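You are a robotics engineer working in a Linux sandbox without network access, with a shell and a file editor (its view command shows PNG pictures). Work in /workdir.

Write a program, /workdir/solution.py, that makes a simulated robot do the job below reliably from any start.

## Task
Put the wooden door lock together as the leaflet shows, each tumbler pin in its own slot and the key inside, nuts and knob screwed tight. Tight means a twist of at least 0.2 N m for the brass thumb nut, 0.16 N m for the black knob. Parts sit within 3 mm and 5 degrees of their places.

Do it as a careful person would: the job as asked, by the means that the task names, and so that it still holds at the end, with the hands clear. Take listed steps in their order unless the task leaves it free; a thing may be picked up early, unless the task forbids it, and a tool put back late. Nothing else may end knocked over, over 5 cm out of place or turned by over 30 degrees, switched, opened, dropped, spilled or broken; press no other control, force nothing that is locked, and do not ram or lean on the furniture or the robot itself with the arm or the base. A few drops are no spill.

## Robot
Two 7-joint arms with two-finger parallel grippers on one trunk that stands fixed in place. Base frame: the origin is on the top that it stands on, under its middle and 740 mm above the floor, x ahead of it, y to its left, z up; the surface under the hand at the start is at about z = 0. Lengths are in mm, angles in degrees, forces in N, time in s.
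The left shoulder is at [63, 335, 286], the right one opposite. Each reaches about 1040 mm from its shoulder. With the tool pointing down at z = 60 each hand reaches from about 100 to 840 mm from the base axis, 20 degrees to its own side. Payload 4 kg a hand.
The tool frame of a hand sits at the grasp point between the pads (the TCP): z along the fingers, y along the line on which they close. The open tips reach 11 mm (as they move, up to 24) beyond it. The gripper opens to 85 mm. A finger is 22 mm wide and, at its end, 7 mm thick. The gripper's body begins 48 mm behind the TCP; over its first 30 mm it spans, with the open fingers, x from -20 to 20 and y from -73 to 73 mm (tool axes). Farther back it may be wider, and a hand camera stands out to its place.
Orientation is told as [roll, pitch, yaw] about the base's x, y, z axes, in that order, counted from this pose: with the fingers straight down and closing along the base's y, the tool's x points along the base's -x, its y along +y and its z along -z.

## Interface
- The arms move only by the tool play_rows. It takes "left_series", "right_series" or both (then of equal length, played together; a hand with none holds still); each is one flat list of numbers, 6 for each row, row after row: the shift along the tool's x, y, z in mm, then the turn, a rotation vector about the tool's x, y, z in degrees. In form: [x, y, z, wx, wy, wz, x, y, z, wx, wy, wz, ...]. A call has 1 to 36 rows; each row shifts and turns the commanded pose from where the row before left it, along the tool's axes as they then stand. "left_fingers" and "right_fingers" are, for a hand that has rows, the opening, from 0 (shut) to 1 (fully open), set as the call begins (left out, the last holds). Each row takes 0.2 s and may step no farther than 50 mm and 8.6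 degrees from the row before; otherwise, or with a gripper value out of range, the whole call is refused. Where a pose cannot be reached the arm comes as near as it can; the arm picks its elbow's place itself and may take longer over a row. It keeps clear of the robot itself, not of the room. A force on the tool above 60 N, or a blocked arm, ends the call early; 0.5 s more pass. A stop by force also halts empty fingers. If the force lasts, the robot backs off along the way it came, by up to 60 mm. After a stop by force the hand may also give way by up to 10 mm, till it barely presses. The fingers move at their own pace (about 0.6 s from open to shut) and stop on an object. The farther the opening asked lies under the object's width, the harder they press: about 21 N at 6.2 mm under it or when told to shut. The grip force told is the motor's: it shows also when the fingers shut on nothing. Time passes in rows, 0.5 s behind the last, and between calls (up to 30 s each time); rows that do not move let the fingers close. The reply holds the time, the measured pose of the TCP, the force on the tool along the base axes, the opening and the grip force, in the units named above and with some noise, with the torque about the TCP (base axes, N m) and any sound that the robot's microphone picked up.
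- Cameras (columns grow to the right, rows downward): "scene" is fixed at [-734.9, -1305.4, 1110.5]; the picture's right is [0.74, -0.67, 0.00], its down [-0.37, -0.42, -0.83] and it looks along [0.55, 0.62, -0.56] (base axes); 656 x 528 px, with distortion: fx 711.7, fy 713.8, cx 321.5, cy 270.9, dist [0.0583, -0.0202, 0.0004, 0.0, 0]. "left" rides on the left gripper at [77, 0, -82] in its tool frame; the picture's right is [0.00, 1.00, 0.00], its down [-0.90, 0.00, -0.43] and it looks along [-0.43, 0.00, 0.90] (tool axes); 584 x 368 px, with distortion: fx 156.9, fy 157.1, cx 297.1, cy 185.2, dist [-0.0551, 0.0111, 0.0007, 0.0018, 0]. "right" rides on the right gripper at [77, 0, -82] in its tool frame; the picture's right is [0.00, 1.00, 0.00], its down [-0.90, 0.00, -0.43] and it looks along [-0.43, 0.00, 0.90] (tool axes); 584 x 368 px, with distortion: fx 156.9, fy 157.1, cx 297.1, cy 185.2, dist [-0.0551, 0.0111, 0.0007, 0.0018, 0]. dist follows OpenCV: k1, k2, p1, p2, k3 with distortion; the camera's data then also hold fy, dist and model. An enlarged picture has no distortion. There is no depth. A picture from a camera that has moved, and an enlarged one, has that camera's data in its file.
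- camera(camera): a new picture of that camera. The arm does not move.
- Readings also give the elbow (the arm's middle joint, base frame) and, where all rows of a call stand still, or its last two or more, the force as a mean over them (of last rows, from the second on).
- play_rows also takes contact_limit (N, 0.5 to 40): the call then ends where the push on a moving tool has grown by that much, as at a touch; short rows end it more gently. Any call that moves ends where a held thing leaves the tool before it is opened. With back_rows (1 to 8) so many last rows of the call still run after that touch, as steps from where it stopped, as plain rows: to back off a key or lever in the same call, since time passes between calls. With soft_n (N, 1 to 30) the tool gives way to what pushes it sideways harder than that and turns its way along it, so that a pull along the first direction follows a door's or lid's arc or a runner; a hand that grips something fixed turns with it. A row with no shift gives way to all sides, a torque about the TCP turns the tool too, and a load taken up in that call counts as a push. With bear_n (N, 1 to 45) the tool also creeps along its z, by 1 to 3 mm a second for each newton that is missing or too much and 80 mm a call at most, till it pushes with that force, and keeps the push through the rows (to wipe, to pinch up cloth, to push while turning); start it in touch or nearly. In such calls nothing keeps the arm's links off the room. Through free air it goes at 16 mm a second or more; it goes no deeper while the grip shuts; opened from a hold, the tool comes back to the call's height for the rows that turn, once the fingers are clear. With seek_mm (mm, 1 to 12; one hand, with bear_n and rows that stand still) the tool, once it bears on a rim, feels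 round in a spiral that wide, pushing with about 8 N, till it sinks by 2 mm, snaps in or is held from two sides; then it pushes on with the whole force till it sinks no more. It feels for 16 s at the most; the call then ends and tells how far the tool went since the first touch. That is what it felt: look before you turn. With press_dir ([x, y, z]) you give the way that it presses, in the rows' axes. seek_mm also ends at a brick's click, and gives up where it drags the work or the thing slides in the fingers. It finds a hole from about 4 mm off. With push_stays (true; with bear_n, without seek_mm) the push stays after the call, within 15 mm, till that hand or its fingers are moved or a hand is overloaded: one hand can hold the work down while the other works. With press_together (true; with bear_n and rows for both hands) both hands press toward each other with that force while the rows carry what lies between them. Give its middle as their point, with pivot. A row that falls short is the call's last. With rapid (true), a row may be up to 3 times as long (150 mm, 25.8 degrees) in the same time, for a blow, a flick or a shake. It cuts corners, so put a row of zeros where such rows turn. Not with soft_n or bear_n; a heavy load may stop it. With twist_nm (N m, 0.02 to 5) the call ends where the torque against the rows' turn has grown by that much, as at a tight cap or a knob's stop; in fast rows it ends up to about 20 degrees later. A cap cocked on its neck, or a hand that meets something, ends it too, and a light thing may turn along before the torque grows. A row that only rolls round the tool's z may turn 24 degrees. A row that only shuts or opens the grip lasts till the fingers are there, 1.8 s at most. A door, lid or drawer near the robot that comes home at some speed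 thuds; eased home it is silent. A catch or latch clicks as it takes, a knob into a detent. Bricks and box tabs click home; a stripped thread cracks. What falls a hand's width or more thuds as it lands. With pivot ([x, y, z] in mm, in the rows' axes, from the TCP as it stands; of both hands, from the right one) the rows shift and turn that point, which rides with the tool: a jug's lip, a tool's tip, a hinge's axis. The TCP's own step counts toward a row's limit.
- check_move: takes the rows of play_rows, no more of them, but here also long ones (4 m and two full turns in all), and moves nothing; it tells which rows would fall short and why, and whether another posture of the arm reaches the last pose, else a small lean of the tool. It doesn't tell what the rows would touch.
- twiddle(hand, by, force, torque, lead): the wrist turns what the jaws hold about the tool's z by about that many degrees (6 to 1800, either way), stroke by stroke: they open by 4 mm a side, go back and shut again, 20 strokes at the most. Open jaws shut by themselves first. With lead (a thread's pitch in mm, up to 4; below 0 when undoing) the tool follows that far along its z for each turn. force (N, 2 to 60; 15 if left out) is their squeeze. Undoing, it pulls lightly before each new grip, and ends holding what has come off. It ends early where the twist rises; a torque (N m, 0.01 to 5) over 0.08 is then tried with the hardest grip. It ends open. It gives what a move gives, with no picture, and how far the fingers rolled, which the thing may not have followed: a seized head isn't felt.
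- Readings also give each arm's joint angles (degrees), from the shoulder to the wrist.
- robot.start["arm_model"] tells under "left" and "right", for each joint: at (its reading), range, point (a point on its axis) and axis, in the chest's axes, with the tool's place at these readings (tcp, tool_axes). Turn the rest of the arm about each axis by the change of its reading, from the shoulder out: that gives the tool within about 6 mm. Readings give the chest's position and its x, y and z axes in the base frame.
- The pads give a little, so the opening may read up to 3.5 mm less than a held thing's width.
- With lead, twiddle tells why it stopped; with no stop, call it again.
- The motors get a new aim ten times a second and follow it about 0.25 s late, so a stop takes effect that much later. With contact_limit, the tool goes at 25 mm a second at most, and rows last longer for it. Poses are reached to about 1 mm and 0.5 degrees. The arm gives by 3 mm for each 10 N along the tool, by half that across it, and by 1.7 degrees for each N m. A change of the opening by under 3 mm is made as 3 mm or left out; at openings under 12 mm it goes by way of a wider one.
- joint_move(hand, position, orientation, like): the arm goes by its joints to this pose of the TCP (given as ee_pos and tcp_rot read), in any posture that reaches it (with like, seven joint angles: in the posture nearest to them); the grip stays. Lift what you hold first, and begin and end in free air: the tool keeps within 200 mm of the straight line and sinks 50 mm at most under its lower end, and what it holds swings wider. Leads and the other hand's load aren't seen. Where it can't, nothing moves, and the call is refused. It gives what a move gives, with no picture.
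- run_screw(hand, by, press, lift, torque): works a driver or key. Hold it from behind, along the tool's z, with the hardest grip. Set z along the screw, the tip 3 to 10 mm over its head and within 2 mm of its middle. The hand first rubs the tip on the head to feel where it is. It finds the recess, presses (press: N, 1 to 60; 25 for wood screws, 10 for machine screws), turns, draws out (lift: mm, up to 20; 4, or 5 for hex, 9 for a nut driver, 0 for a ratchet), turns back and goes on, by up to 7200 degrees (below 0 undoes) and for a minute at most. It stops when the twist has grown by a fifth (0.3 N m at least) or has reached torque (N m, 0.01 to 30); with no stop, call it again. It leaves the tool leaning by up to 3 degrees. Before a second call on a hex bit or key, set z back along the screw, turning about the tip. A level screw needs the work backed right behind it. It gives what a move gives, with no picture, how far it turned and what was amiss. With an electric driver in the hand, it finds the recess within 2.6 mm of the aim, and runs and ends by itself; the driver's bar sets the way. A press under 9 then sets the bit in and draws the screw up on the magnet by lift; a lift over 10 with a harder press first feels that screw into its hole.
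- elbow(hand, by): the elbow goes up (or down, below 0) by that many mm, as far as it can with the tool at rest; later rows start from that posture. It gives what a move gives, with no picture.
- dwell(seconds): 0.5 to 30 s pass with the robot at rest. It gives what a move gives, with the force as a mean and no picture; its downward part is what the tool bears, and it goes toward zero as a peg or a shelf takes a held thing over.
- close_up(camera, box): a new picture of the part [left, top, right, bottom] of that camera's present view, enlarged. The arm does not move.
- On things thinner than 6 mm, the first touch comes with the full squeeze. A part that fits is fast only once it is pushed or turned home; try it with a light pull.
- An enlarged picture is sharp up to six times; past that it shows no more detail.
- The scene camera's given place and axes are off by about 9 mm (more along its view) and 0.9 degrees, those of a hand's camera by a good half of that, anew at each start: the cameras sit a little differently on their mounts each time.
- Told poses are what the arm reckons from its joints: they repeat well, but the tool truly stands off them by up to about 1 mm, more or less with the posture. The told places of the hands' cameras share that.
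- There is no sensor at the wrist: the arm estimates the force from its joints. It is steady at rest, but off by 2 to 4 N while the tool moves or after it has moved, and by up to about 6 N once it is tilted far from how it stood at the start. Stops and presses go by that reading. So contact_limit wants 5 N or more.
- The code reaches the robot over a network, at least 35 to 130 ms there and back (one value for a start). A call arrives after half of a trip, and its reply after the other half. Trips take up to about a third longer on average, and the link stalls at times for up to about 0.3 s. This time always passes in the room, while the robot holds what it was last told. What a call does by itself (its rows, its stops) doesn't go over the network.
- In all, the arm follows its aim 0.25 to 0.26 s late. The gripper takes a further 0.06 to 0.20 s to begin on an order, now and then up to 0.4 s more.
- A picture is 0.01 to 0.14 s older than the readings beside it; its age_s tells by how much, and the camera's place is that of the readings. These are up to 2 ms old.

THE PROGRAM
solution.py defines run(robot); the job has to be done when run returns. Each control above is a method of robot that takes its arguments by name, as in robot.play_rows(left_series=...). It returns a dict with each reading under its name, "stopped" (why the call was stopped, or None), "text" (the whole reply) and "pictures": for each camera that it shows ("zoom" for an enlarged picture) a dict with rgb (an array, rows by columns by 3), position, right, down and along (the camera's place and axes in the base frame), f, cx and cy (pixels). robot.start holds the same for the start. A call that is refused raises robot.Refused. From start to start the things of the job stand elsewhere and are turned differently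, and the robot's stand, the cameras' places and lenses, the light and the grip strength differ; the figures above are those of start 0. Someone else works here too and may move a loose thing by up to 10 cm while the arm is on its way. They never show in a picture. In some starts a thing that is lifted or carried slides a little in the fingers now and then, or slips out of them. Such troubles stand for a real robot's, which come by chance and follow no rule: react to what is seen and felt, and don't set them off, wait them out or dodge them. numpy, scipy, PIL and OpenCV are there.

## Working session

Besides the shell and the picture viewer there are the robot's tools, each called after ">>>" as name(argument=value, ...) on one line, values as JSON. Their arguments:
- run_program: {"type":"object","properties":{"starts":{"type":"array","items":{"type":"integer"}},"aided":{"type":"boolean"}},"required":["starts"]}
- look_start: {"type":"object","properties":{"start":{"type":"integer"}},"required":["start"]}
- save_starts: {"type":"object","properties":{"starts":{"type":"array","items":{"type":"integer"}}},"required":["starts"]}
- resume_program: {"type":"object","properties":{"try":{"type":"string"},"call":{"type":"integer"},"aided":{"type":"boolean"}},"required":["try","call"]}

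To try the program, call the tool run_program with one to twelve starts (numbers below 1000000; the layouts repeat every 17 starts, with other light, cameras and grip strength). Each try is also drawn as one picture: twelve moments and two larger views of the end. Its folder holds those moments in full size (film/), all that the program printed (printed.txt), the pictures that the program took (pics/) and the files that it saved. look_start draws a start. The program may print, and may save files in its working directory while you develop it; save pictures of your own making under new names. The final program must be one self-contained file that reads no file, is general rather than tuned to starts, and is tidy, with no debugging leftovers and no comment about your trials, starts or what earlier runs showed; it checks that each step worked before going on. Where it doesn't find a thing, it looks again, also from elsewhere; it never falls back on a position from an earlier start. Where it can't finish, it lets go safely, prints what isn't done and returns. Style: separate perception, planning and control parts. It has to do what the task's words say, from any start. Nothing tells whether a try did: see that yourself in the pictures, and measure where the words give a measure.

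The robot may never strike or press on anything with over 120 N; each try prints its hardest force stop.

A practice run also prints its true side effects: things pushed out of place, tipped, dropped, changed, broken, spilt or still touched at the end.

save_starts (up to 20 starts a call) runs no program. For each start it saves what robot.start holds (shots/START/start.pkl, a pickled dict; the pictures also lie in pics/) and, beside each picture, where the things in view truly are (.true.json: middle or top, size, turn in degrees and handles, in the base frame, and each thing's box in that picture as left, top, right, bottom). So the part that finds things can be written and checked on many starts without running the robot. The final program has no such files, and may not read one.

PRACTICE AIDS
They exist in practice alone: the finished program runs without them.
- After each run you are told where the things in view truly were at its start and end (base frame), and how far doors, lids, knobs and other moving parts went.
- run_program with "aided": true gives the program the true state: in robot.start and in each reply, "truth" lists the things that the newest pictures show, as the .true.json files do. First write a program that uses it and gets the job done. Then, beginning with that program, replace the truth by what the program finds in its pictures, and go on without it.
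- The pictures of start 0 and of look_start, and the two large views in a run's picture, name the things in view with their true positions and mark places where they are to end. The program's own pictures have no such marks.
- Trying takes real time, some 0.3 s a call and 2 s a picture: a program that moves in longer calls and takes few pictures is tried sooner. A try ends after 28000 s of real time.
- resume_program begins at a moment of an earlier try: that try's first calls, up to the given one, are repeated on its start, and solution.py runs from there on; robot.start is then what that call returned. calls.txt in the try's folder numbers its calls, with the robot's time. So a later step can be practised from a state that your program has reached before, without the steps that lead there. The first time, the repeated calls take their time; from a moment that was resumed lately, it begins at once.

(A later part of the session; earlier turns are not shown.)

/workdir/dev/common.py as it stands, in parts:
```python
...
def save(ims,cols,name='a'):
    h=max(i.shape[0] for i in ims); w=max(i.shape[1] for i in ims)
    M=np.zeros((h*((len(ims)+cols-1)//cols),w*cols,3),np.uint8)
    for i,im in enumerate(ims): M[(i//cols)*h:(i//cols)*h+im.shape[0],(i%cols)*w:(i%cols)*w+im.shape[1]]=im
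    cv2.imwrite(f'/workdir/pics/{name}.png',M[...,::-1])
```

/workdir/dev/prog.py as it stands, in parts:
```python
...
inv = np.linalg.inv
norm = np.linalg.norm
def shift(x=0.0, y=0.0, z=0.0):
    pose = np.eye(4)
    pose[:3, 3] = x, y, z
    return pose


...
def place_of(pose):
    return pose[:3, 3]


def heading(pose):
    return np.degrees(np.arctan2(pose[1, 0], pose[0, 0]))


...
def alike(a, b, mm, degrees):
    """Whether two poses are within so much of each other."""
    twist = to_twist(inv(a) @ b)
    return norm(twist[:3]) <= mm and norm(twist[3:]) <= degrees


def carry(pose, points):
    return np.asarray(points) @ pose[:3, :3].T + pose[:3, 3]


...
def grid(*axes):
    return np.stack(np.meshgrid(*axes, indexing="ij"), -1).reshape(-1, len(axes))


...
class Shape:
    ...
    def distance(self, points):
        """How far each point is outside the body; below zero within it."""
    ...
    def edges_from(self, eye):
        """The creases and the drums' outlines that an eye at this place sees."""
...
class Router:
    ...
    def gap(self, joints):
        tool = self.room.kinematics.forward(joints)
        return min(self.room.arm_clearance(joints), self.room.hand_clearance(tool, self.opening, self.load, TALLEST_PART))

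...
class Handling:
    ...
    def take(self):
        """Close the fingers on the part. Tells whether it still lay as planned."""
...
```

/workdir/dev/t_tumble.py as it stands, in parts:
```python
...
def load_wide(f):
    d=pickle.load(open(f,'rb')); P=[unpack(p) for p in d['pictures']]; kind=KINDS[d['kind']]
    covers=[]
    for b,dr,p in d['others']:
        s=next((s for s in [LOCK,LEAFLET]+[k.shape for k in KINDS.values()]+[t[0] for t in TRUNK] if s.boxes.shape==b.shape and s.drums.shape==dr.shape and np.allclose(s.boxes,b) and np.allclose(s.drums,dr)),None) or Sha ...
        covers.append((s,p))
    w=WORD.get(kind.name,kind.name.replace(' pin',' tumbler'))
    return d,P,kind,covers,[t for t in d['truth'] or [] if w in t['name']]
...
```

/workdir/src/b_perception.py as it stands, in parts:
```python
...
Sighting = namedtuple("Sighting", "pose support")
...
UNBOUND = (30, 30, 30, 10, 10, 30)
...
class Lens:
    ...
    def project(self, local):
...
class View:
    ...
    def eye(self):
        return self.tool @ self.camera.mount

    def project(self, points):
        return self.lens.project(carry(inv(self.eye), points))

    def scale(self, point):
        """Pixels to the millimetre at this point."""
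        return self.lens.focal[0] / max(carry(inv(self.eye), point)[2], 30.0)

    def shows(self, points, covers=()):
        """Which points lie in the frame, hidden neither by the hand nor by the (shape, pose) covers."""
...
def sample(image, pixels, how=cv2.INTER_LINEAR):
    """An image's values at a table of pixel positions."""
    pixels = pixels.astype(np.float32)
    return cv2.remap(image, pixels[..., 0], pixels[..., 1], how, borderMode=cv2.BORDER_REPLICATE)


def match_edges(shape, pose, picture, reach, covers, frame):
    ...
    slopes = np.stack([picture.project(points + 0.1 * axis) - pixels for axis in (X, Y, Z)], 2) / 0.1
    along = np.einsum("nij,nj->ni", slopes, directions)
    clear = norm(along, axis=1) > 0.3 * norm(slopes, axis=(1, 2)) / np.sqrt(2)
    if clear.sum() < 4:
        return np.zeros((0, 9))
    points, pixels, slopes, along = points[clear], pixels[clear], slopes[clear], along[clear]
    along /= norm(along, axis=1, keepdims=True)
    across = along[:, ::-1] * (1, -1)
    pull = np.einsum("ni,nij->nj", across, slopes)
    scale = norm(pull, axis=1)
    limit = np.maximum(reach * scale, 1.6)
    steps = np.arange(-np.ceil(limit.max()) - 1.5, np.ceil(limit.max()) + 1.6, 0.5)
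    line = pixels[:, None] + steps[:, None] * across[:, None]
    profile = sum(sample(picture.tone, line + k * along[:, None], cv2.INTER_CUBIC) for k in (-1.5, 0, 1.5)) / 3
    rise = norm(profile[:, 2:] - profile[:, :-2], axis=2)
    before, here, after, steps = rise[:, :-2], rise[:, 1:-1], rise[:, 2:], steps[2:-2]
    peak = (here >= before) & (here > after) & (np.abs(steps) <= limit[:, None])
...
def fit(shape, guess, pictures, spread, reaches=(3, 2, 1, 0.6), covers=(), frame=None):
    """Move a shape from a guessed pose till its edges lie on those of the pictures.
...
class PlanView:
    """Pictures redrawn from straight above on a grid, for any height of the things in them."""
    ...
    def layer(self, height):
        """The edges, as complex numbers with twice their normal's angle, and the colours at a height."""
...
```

```bash
cd /workdir/dev; cat > t_stereo.py <<'EOF'
from t_tumble import *
def hunt_files(run,first):
    L=open(f'/workdir/runs/{run}/log.txt').read().split('\n'); i=next(i for i,l in enumerate(L) if f'{first:03d}_wide' in l); out=[]
    for l in L[i:]:
        if 'HUNT' in l: break
        if '_wide' in l: out.append(f"/workdir/runs/{run}/k/{l.split()[-1]}.pkl")
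    return out
def relief(stands,centre,half,cell=1.5,heights=np.arange(0,100,2.0)):
    ax=np.arange(-half,half,cell); size=(len(ax),len(ax)); places=carry(centre,grid(ax,ax,[0.0]))
    tones={p:cv2.GaussianBlur(p.tone,(0,0),max(0.3,0.35*cell*p.scale(place_of(centre)))) for P in stands for p in P}
    hands={}
    for p in tones:
        yy,xx=np.mgrid[0:p.lens.size[1]:4,0:p.lens.size[0]:4]; rays=np.c_[(np.c_[xx.ravel(),yy.ravel()]-p.lens.centre)/p.lens.focal,np.ones(xx.size)]
        hands[p]=cv2.resize(p.shows(carry(p.eye,rays*230)).reshape(xx.shape).astype(np.uint8),None,fx=4,fy=4,interpolation=cv2.INTER_NEAREST)
    box=lambda a,s=2.0:cv2.GaussianBlur(a,(0,0),s)
    S=[]
    for h in heights:
        V=[]
        for P in stands:
            im=np.zeros((*size,3),np.float32); ok=np.zeros(size,bool)
            for p in P:
                px=p.project(places+h*Z).reshape(*size,2); m=sample(hands[p],px,cv2.INTER_NEAREST)>0
                im[m]=sample(tones[p],px)[m]; ok|=m
            im=im-box(im,2.5); V.append((im,box((im*im).sum(2)),cv2.erode(ok.astype(np.uint8),np.ones((7,7)))))
        num=den=0
        for (a,aa,oa),(b,bb,ob) in itertools.combinations(V,2):
            w=oa*ob; num=num+w*2*box((a*b).sum(2))/(aa+bb+3); den=den+w
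        S.append(num/(den+0.3))
    S=np.array(S); return places,heights[S.argmax(0)],S.max(0),size
if __name__=='__main__':
  ims=[]
  for run,k in [a.split(':') for a in sys.argv[1:]]:
    D=[load_wide(f) for f in hunt_files(run,int(k))]; d,_,kind,covers,T=D[0]; t0=time.time()
    half=240; places,H,Q,size=relief([x[1] for x in D],shift(*d['place'][:2]),half)
    pts=places+H.reshape(-1,1)*Z; dist=np.min([s.distance(carry(inv(p),pts)) for s,p in covers]+[pts[:,2]],0).reshape(size)
    im=cv2.applyColorMap(np.clip(H*2.55,0,255).astype(np.uint8),cv2.COLORMAP_TURBO)[...,::-1].copy(); im[Q<0.6]=0
    im2=im.copy(); im2[dist<4]//=5; ims+=[im,im2]; print(run,len(D),[place_of(x[1][0].eye).round() for x in D],round(time.time()-t0))
  save(ims[0::2]+ims[1::2],len(ims)//2)
EOF
python3 t_stereo.py 022_start20:5 022_start25:5 022_start22:134 022_start32:5 022_start28:10
```

```text
022_start20 3 [array([ 323., -178.,  287.]), array([ 283., -107.,  287.]), array([ 363., -108.,  286.])] 5
022_start25 3 [array([367., 138., 272.]), array([294.,  88., 272.]), array([364., 132., 269.])] 5
022_start22 3 [array([741., -40., 276.]), array([585., -32., 259.]), array([ 581., -116.,  245.])] 5
022_start32 3 [array([338., 313., 281.]), array([381., 249., 281.]), array([303., 243., 281.])] 5
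022_start28 3 [array([476., 322., 271.]), array([412., 284., 271.]), array([411., 359., 271.])] 6
```

View /workdir/pics/a.png

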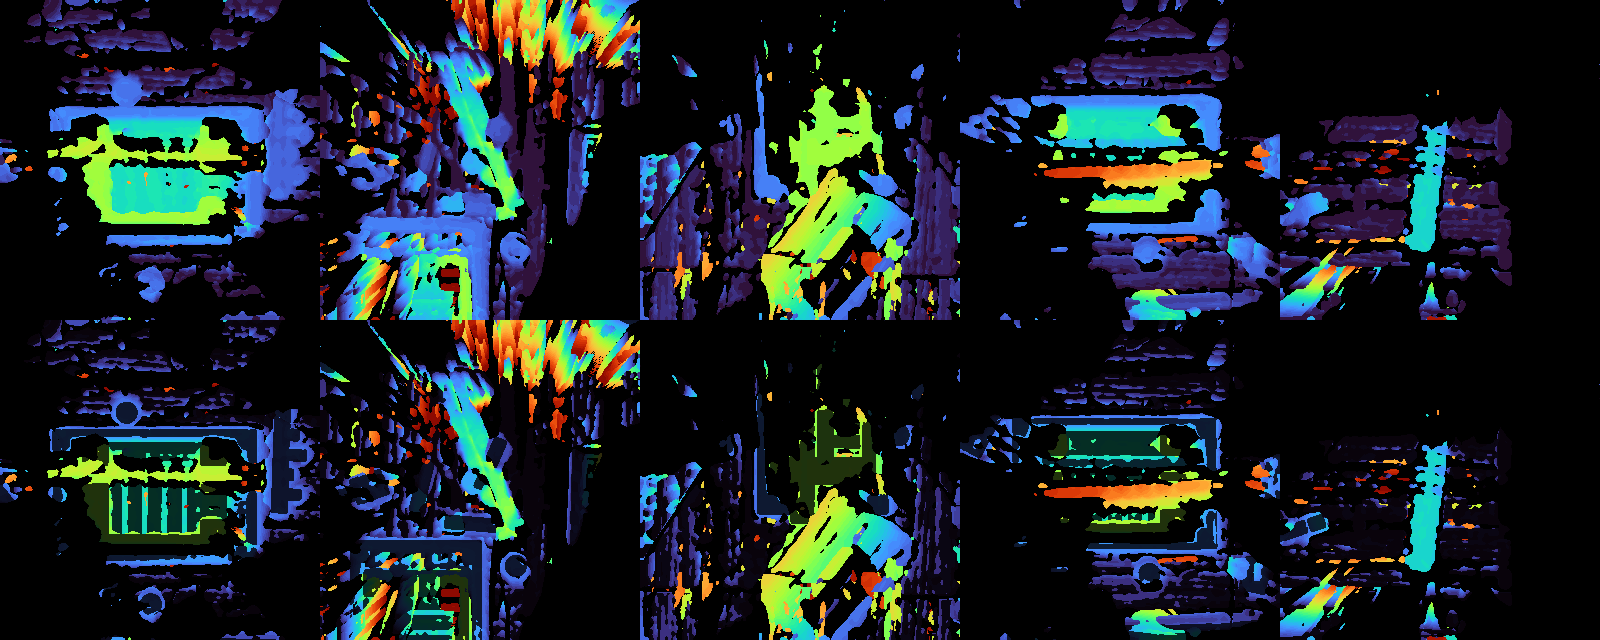

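```bash
cd /workdir/dev; cat > t_relief.py <<'EOF'
from t_stereo import *
class Relief:
    CELL=np.array([2.0,2.0,3.0])
    def __init__(self,stands,centre,half,known):
        self.low=np.r_[centre[:2]-half,-6.0]
        axes=[np.arange(a,b,c) for a,b,c in zip(self.low,np.r_[centre[:2]+half,112],self.CELL)]
        self.size=np.array([len(a) for a in axes]); floor=grid(axes[0],axes[1],[0.0])
        tones={p:cv2.GaussianBlur(p.tone,(0,0),max(0.3,0.7*p.scale(centre))) for P in stands for p in P}
        masks={p:self.clear(p) for p in tones}
        self.match=np.stack([self.agreement([self.redraw(P,floor+h*Z,tones,masks) for P in stands]) for h in axes[2]],2)
        self.gap=np.broadcast_to(axes[2].astype(np.float32),self.size).copy()
        for shape,pose in known:
            c=carry(pose,shape.corners); lo,hi=(np.clip((v-self.low)/self.CELL,0,self.size).astype(int) for v in (c.min(0)-8,c.max(0)+10))
            part=self.gap[lo[0]:hi[0],lo[1]:hi[1],lo[2]:hi[2]]
            if part.size: part[:]=np.minimum(part,shape.distance(carry(inv(pose),grid(*(a[i:j] for a,i,j in zip(axes,lo,hi))))).reshape(part.shape))
    @staticmethod
    def clear(p):
        px=grid(np.arange(0,p.lens.size[0],4),np.arange(0,p.lens.size[1],4)); rays=np.c_[(px-p.lens.centre)/p.lens.focal,np.ones(len(px))]
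        return cv2.resize(p.shows(carry(p.eye,rays*230)).reshape(-1,(p.lens.size[1]+3)//4).T.astype(np.uint8),tuple(p.lens.size),interpolation=cv2.INTER_NEAREST)
    def redraw(self,P,points,tones,masks):
        im=np.zeros((*self.size[:2],3),np.float32); ok=np.zeros(self.size[:2],bool)
        for p in P:
            px=p.project(points).reshape(*ok.shape,2); m=sample(masks[p],px,cv2.INTER_NEAREST)>0
            im[m]=sample(tones[p],px)[m]; ok|=m
        return im-cv2.GaussianBlur(im,(0,0),1.5),cv2.erode(ok.astype(np.uint8),np.ones((7,7)))
    @staticmethod
    def agreement(V):
        box=lambda a:cv2.GaussianBlur(a.sum(2),(0,0),1.3)
        num=den=0
        for (a,oa),(b,ob) in itertools.combinations(V,2):
            num=num+oa*ob*(2*box(a*b)/(box(a*a+b*b)+2)-0.3); den=den+oa*ob
        return (num/(den+1.0)).astype(np.float32)
    def propose(self,shape,count,rng):
        from scipy.ndimage import maximum_filter,gaussian_filter
        best=self.match.max(2,keepdims=True)
        ev=np.where(self.match>0,self.match*np.clip(self.gap/6-0.2,0.1,1)*np.clip(1-(best-self.match)/0.25,0,1),0.3*self.match)
        ev=np.pad(ev[1:-1,1:-1,1:-1],1); solid=(self.gap<-2.5).astype(np.float32); solid[:,:,-1]=1
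        P,N=surface(shape,rng); mid=P.mean(0); P=(P-mid).astype(np.float32)
        def worth(R,t,E):
            idx=np.clip(np.rint((R@P.T+(t-self.low)[...,None])/self.CELL[:,None]).astype(np.int32),0,self.size[:,None]-1)
            flat=(idx[...,0,:]*self.size[1]+idx[...,1,:])*self.size[2]+idx[...,2,:]
            return (np.maximum(R[...,2,:]@N.T,0)*E.take(flat)-0.5*solid.take(flat)).mean(-1)
        wide=gaussian_filter(ev,(1.5,1.5,1.5)); sharp=gaussian_filter(ev,(0.5,0.5,0.6))
        w=np.maximum(gaussian_filter(ev,(3,3,1)),0).ravel().astype(float)**3
        n=60000; R=Rotation.random(3*n,rng).as_matrix(); R=R[np.ptp(R[:,2]@shape.corners.T,axis=1)<115][:n]; n=len(R)
        spot=(rng.random((n,len(P)))*(R[:,2]@N.T>0.4)).argmax(1)
        t=self.low+self.CELL*np.c_[np.unravel_index(rng.choice(len(w),n,p=w/w.sum()),self.size)]-np.einsum('nij,nj->ni',R,P[spot])
        s=np.concatenate([worth(R[i:i+5000],t[i:i+5000],wide) for i in range(0,n,5000)]); top=np.argsort(-s)[:400]; R,t=R[top],t[top]
        size=np.abs(P).max(0); lever=np.array([norm(np.delete(size,i)) for i in range(3)])
        for step in np.geomspace(7,1,36):
            k=rng.normal(size=(len(R),12,6))*(rng.random((len(R),12,6))<0.5)*step; k[:,0]=0
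            Rc=R[:,None]@Rotation.from_rotvec((k[...,:3]/lever).reshape(-1,3)).as_matrix().reshape(len(R),12,3,3)
            tc=t[:,None]+np.einsum('nij,nkj->nki',R,k[...,3:]*np.sqrt(size/size.min()))
            s=worth(Rc,tc,wide if step>3 else sharp); pick=np.arange(len(R)),s.argmax(1); R,t,s=Rc[pick],tc[pick],s[pick]
        out=[]
        for i in np.argsort(-s):
            pose=shift(*t[i]); pose[:3,:3]=R[i]; pose=pose@shift(*-mid)
            if not any(alike(pose,o.pose,6,15) for o in out): out.append(Sighting(pose,s[i]))
            if len(out)==count: break
        return out
def surface(shape,rng,n=200):
    P=rng.uniform(shape.low-1,shape.high+1,(40000,3)); d=shape.distance(P); P,d=P[(d>0)&(d<1)][:n],d[(d>0)&(d<1)][:n]
    N=np.stack([shape.distance(P+0.01*a)-d for a in np.eye(3)],1); N/=norm(N,axis=1,keepdims=True)
    return P-N*d[:,None],N.astype(np.float32)
if __name__=='__main__':
  for run,k in [a.split(':') for a in sys.argv[1:]]:
    D=[load_wide(f) for f in hunt_files(run,int(k))]; d,_,kind,covers,T=D[0]; t0=time.time(); shape=kind.shape
    stands=[x[1] for x in D]; rel=Relief(stands,d['place']*(1,1,0),min(250,d['reach']+shape.radius),covers); t1=time.time()
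    leads=rel.propose(shape,40,np.random.default_rng()); t2=time.time(); res=[]
    for i,(g,sc) in enumerate(leads):
        core=carry(g,shape.core); P=[p for S in stands for p in S if p.shows(core).mean()>0.15]
        if P:
            s=fit(shape,g,P,UNBOUND,(5,3,1.5,0.7),covers,shift(*core.mean(0))); res.append((s.support,i,sc,s.pose))
    print(run,round(t1-t0),round(t2-t1),round(time.time()-t2),'s truth',[(t['centre'],t['yaw'],t['tilt']) for t in T],'best lead %.3f'%leads[0].support)
    for sup,i,sc,p in sorted(res,key=lambda r:-r[0])[:4]: print('   %.2f rank %d sc %.3f'%(sup,i,sc),carry(p,shape.middle).round(),'yaw %.0f tilt %.0f'%(heading(p),np.degrees(np.arccos(p[2,2]))))
EOF
export OMP_NUM_THREADS=1 OPENBLAS_NUM_THREADS=1; (python3 t_relief.py 022_start20:5 022_start25:5 022_start22:134 > /tmp/r0 2>&1 & python3 t_relief.py 022_start32:5 022_start28:10 > /tmp/r1 2>&1; wait); cat /tmp/r0 /tmp/r1
```

```text
022_start20 4 2 14 s truth [([309.0, -152.0, 39.0], -92.0, 90)] best lead 0.068
   0.61 rank 4 sc 0.053 [ 309. -182.   39.] yaw -92 tilt 90
   0.50 rank 0 sc 0.068 [ 312. -152.   39.] yaw -91 tilt 91
   0.47 rank 1 sc 0.068 [ 319. -122.   38.] yaw 91 tilt 91
   0.45 rank 5 sc 0.051 [ 308. -212.   39.] yaw -92 tilt 90
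022_start25 3 1 13 s truth [([293.0, 91.0, 25.0], 21.0, 86)] best lead 0.107
   0.26 rank 1 sc 0.106 [305.  94.  24.] yaw 22 tilt 25
   0.24 rank 17 sc 0.095 [273.  82.  23.] yaw 22 tilt 27
   0.23 rank 0 sc 0.107 [315.  98.  28.] yaw 21 tilt 20
   0.22 rank 2 sc 0.104 [330. 103.  32.] yaw 21 tilt 18
022_start22 3 1 5 s truth [([833.0, 7.0, 39.0], -37.0, 19)] best lead 0.035
   0.17 rank 30 sc 0.025 [927. -75.  49.] yaw 129 tilt 18
   0.16 rank 1 sc 0.034 [884. -37.  22.] yaw -48 tilt 160
   0.15 rank 24 sc 0.025 [864. -46.  49.] yaw -96 tilt 18
   0.15 rank 37 sc 0.024 [ 897. -102.   59.] yaw 100 tilt 20
022_start32 4 2 14 s truth [([356.0, 286.0, 55.0], -88.0, 146)] best lead 0.069
   0.76 rank 27 sc 0.047 [355. 285.  55.] yaw -87 tilt 147
   0.64 rank 4 sc 0.061 [360. 316.  63.] yaw 93 tilt 33
   0.59 rank 0 sc 0.069 [362. 286.  65.] yaw 93 tilt 33
   0.59 rank 33 sc 0.045 [354. 315.  53.] yaw -87 tilt 147
022_start28 2 2 12 s truth [([415.0, 302.0, 15.0], -7.0, 90)] best lead 0.069
   0.55 rank 3 sc 0.066 [417. 314.  15.] yaw -7 tilt 90
   0.49 rank 9 sc 0.064 [514. 291.  16.] yaw 173 tilt 92
   0.47 rank 19 sc 0.061 [544. 287.  15.] yaw 173 tilt 91
   0.35 rank 31 sc 0.058 [417. 314.  19.] yaw -6 tilt 84
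```

```bash
cd /workdir/dev; cat > t_relief.py <<'EOF'
from t_stereo import *
from scipy.ndimage import gaussian_filter
def sphere(n):
    k=np.arange(n)+0.5; z=1-2*k/n; return np.c_[np.sqrt(1-z*z)*np.cos(2.39996*k),np.sqrt(1-z*z)*np.sin(2.39996*k),z]
RNG=np.random.default_rng()
@functools.cache
def surface(shape,n=160):
    P=RNG.uniform(shape.low-1,shape.high+1,(40000,3)); d=shape.distance(P); P,d=P[(d>0)&(d<1)][:n],d[(d>0)&(d<1)][:n]
    N=np.stack([shape.distance(P+0.01*a)-d for a in np.eye(3)],1); N/=norm(N,axis=1,keepdims=True)
    return (P-N*d[:,None]-shape.middle).T.astype(np.float32),N.T.astype(np.float32)
@functools.cache
def aspects(shape,m=72):
    U=sphere(300); out=[]
    for u in U:
        p,d=shape.edges_from(shape.middle+260*u); k=np.abs(d@u)<0.9; p,d=p[k],d[k]
        w=1/np.sqrt(((d@d.T)**2).sum(1)); i=np.searchsorted(np.cumsum(w)/w.sum(),(np.arange(m)+0.5)/m)
        out.append(np.r_[p[i]-shape.middle,p[i]+d[i]-shape.middle].T)
    return U.T.astype(np.float32),np.array(out,np.float32)
class Relief:
    LEVEL=30.0
    def __init__(self,stands,centre,half,cell,known):
        plans=[PlanView(P,shift(*centre[:2]),(-half,-half),(half,half),cell) for P in stands]
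        self.eyes=[place_of(P[0].eye) for P in stands]; self.layers=[p.layer(self.LEVEL) for p in plans]
        self.low,self.cell=np.r_[centre[:2]-half,-6.0],np.array([cell,cell,3.0]); self.size=np.array([*plans[0].size,40])
        axes=[self.low[i]+self.cell[i]*np.arange(self.size[i]) for i in range(3)]
        match=np.stack([self.agreement(h) for h in axes[2]],2)
        gap=np.broadcast_to(axes[2].astype(np.float32),self.size).copy()
        for shape,pose in known:
            c=carry(pose,shape.corners); box=tuple(slice(*np.searchsorted(a,(lo-8,hi+8))) for a,lo,hi in zip(axes,c.min(0),c.max(0)))
            gap[box]=np.minimum(gap[box],shape.distance(carry(inv(pose),grid(*(a[s] for a,s in zip(axes,box))))).reshape(gap[box].shape))
        ev=np.where(match>0,match*np.clip(gap/6-0.2,0.1,1)*np.clip(1-(match.max(2,keepdims=True)-match)/0.25,0,1),0.3*match)
        self.ev=gaussian_filter(np.pad(ev[1:-1,1:-1,1:-1],1),1.0); self.solid=(gap<-2.5).astype(np.float32); self.solid[:,:,-1]=1
        self.edges={s:[np.pad(gaussian_filter(l[0],s)[1:-1,1:-1],1)*(1+s) for l in self.layers] for s in (0.5,1.5)}
    def agreement(self,h):
        V=[]
        for eye,(_,col,shown) in zip(self.eyes,self.layers):
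            k=(eye[2]-self.LEVEL)/(eye[2]-h); foot=(eye-self.low)[1::-1]/self.cell[0]; M=np.c_[k*np.eye(2),(1-k)*foot]
            im,ok=(cv2.warpAffine(a.astype(np.float32),M,a.shape[1::-1],flags=cv2.INTER_LINEAR|cv2.WARP_INVERSE_MAP) for a in (col,shown))
            V.append((im-cv2.GaussianBlur(im,(0,0),1.5),cv2.erode(ok,np.ones((7,7)))))
        box=lambda a:cv2.GaussianBlur(a.sum(2),(0,0),1.3)
        num=den=0
        for (a,oa),(b,ob) in itertools.combinations(V,2):
            num=num+oa*ob*(2*box(a*b)/(box(a*a+b*b)+EPS)-0.3); den=den+oa*ob
        return num/(den+1.0)
    def bulk(self,shape,R,t):
        P,N=surface(shape)
        idx=np.clip(((R@P+(t-self.low)[...,None].astype(np.float32))/self.cell[:,None].astype(np.float32)+0.5).astype(np.int32),0,(self.size[:,None]-1).astype(np.int32))
        flat=(idx[:,0]*self.size[1]+idx[:,1])*self.size[2]+idx[:,2]
        return (np.maximum(R[:,2]@N,0)*self.ev.take(flat)-0.3*self.solid.take(flat)).mean(-1)
    def outline(self,shape,R,t,blur):
        U,table=aspects(shape); total=0
        for eye,E in zip(self.eyes,self.edges[blur]):
            off=(t-eye).astype(np.float32); q=R@table[(np.einsum('ni,nij->nj',-off,R)@U).argmax(1)]+off[...,None]
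            xy=q[:,:2]*(np.float32((self.LEVEL-eye[2])/self.cell[0])/q[:,2:]); a,b=np.split(xy,2,2); d=b-a
            i=np.clip((a+((eye-self.low)[:2,None]/self.cell[0]+0.5).astype(np.float32)).astype(np.int32),0,self.size[0]-1)
            e=E.take(i[:,0]*self.size[1]+i[:,1]); x,y=d[:,0],d[:,1]
            total=total+((e.real*(y*y-x*x)-2*e.imag*x*y)/(x*x+y*y+1e-6)).mean(1)
        return total/len(self.eyes)
    def propose(self,shape,count):
        P,N=surface(shape); w=np.maximum(gaussian_filter(self.ev,(3,3,0)),0).ravel().astype(float)**3
        n=50000; R=Rotation.random(3*n,RNG).as_matrix().astype(np.float32); R=R[np.ptp(R[:,2]@shape.corners.T,axis=1)<115][:n]; n=len(R)
        spot=(RNG.random((n,P.shape[1]))*(R[:,2]@N>0.4)).argmax(1)
        t=self.low+self.cell*np.c_[np.unravel_index(RNG.choice(len(w),n,p=w/w.sum()),self.size)]-np.einsum('nij,jn->ni',R,P[:,spot])
        s=np.concatenate([self.bulk(shape,R[i:i+5000],t[i:i+5000]) for i in range(0,n,5000)]); top=np.argsort(-s)[:400]; R,t=R[top],t[top]
        size=(shape.high-shape.low)/2; lever=np.array([norm(np.delete(size,i)) for i in range(3)]); K=12
        for it,step in enumerate(np.r_[np.geomspace(8,3,10),np.geomspace(4,0.8,40)]):
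            n=len(R); k=RNG.normal(size=(n,K,6))*(RNG.random((n,K,6))<0.45)*step*np.r_[1/lever,np.sqrt(size/size.min())]; k[:,0]=0
            if it>=10:
                k[:,1:3,:3]=np.eye(3)[size.argmax()]*RNG.uniform(-np.pi,np.pi,(n,2,1)); k[:,3,:3]=np.pi*np.eye(3)[RNG.integers(3,size=n)]
                k[:,4:6,3:]=np.eye(3)[size.argmax()]*RNG.normal(size=(n,2,1))*size.max()/4; k[:,4:6,:3]=0
            Rc=(R[:,None]@Rotation.from_rotvec(k[...,:3].reshape(-1,3)).as_matrix().reshape(n,K,3,3).astype(np.float32)).reshape(-1,3,3)
            tc=(t[:,None]+np.einsum('nij,nkj->nki',R,k[...,3:])).reshape(-1,3)
            s=self.bulk(shape,Rc,tc)
            if it>=10: s=np.maximum(s,1e-4)**0.5*self.outline(shape,Rc,tc,1.5 if step>1.8 else 0.5)
            pick=np.arange(n)*K+s.reshape(n,K).argmax(1); R,t,s=Rc[pick],tc[pick],s[pick]
        out=[]
        for i in np.argsort(-s):
            pose=shift(*t[i]); pose[:3,:3]=Rotation.from_matrix(R[i]).as_matrix(); pose=pose@shift(*-shape.middle)
            if not any(alike(pose,o.pose,5,12) for o in out): out.append(Sighting(pose,s[i]))
            if len(out)==count: break
        return out
EPS=3e-4
if __name__=='__main__':
  for run,k in [a.split(':') for a in sys.argv[1:]]:
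    D=[load_wide(f) for f in hunt_files(run,int(k))]; d,_,kind,covers,T=D[0]; t0=time.time(); shape=kind.shape
    stands=[x[1] for x in D]; rel=Relief(stands,d['place']*(1,1,0),d['reach']+shape.radius,2.0,covers); t1=time.time()
    leads=rel.propose(shape,16); t2=time.time(); res=[]
    for i,(g,sc) in enumerate(leads):
        core=carry(g,shape.core); P=[p for S in stands for p in S if p.shows(core).mean()>0.15]
        if P:
            s=fit(shape,g,P,UNBOUND,(3,1.5,0.7),covers,shift(*core.mean(0))); res.append((s.support,i,sc,s.pose))
    print(run,round(t1-t0),round(t2-t1),round(time.time()-t2),'s truth',[(t['centre'],t['yaw'],t['tilt']) for t in T],'best lead %.3f'%leads[0].support)
    for sup,i,sc,p in sorted(res,key=lambda r:-r[0])[:4]: print('   %.2f rank %d sc %.3f'%(sup,i,sc),carry(p,shape.middle).round(),'yaw %.0f tilt %.0f'%(heading(p),np.degrees(np.arccos(p[2,2]))))
EOF
export OMP_NUM_THREADS=1 OPENBLAS_NUM_THREADS=1; (python3 t_relief.py 022_start20:5 022_start25:5 022_start22:134 > /tmp/r0 2>&1 & python3 t_relief.py 022_start32:5 022_start28:10 > /tmp/r1 2>&1; wait); cat /tmp/r0 /tmp/r1
```

```text
022_start20 3 3 5 s truth [([309.0, -152.0, 39.0], -92.0, 90)] best lead 0.166
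   0.84 rank 1 sc 0.160 [ 309. -152.   39.] yaw -92 tilt 90
   0.68 rank 3 sc 0.137 [ 322. -122.   39.] yaw 88 tilt 90
   0.65 rank 0 sc 0.166 [ 321. -152.   39.] yaw -92 tilt 90
   0.65 rank 2 sc 0.154 [ 309. -152.   39.] yaw 88 tilt 90
022_start25 3 2 4 s truth [([293.0, 91.0, 25.0], 21.0, 86)] best lead 0.179
   0.72 rank 0 sc 0.179 [294.  89.  24.] yaw 21 tilt 94
   0.65 rank 8 sc 0.160 [293.  89.  24.] yaw 21 tilt 94
   0.60 rank 4 sc 0.171 [303.  93.  25.] yaw 21 tilt 95
   0.59 rank 9 sc 0.158 [303.  94.  25.] yaw 21 tilt 92
022_start22 3 2 2 s truth [([833.0, 7.0, 39.0], -37.0, 19)] best lead 0.093
   0.32 rank 0 sc 0.093 [831.   8.  39.] yaw 139 tilt 19
   0.27 rank 15 sc 0.029 [796. -42.  61.] yaw -37 tilt 21
   0.25 rank 8 sc 0.033 [799. -40.  41.] yaw -18 tilt 163
   0.23 rank 1 sc 0.041 [797. -42.  41.] yaw -31 tilt 163
022_start32 3 3 4 s truth [([356.0, 286.0, 55.0], -88.0, 146)] best lead 0.163
   0.76 rank 6 sc 0.110 [355. 285.  55.] yaw -87 tilt 147
   0.76 rank 0 sc 0.163 [355. 285.  55.] yaw -87 tilt 147
   0.65 rank 1 sc 0.139 [360. 316.  63.] yaw 93 tilt 33
   0.59 rank 2 sc 0.136 [362. 286.  65.] yaw 93 tilt 33
022_start28 2 2 4 s truth [([415.0, 302.0, 15.0], -7.0, 90)] best lead 0.229
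   0.84 rank 1 sc 0.205 [416. 303.  15.] yaw -7 tilt 91
   0.82 rank 0 sc 0.229 [416. 302.  15.] yaw -7 tilt 90
   0.70 rank 5 sc 0.176 [417. 314.  15.] yaw 173 tilt 90
   0.69 rank 6 sc 0.172 [387. 318.  15.] yaw 173 tilt 90
```

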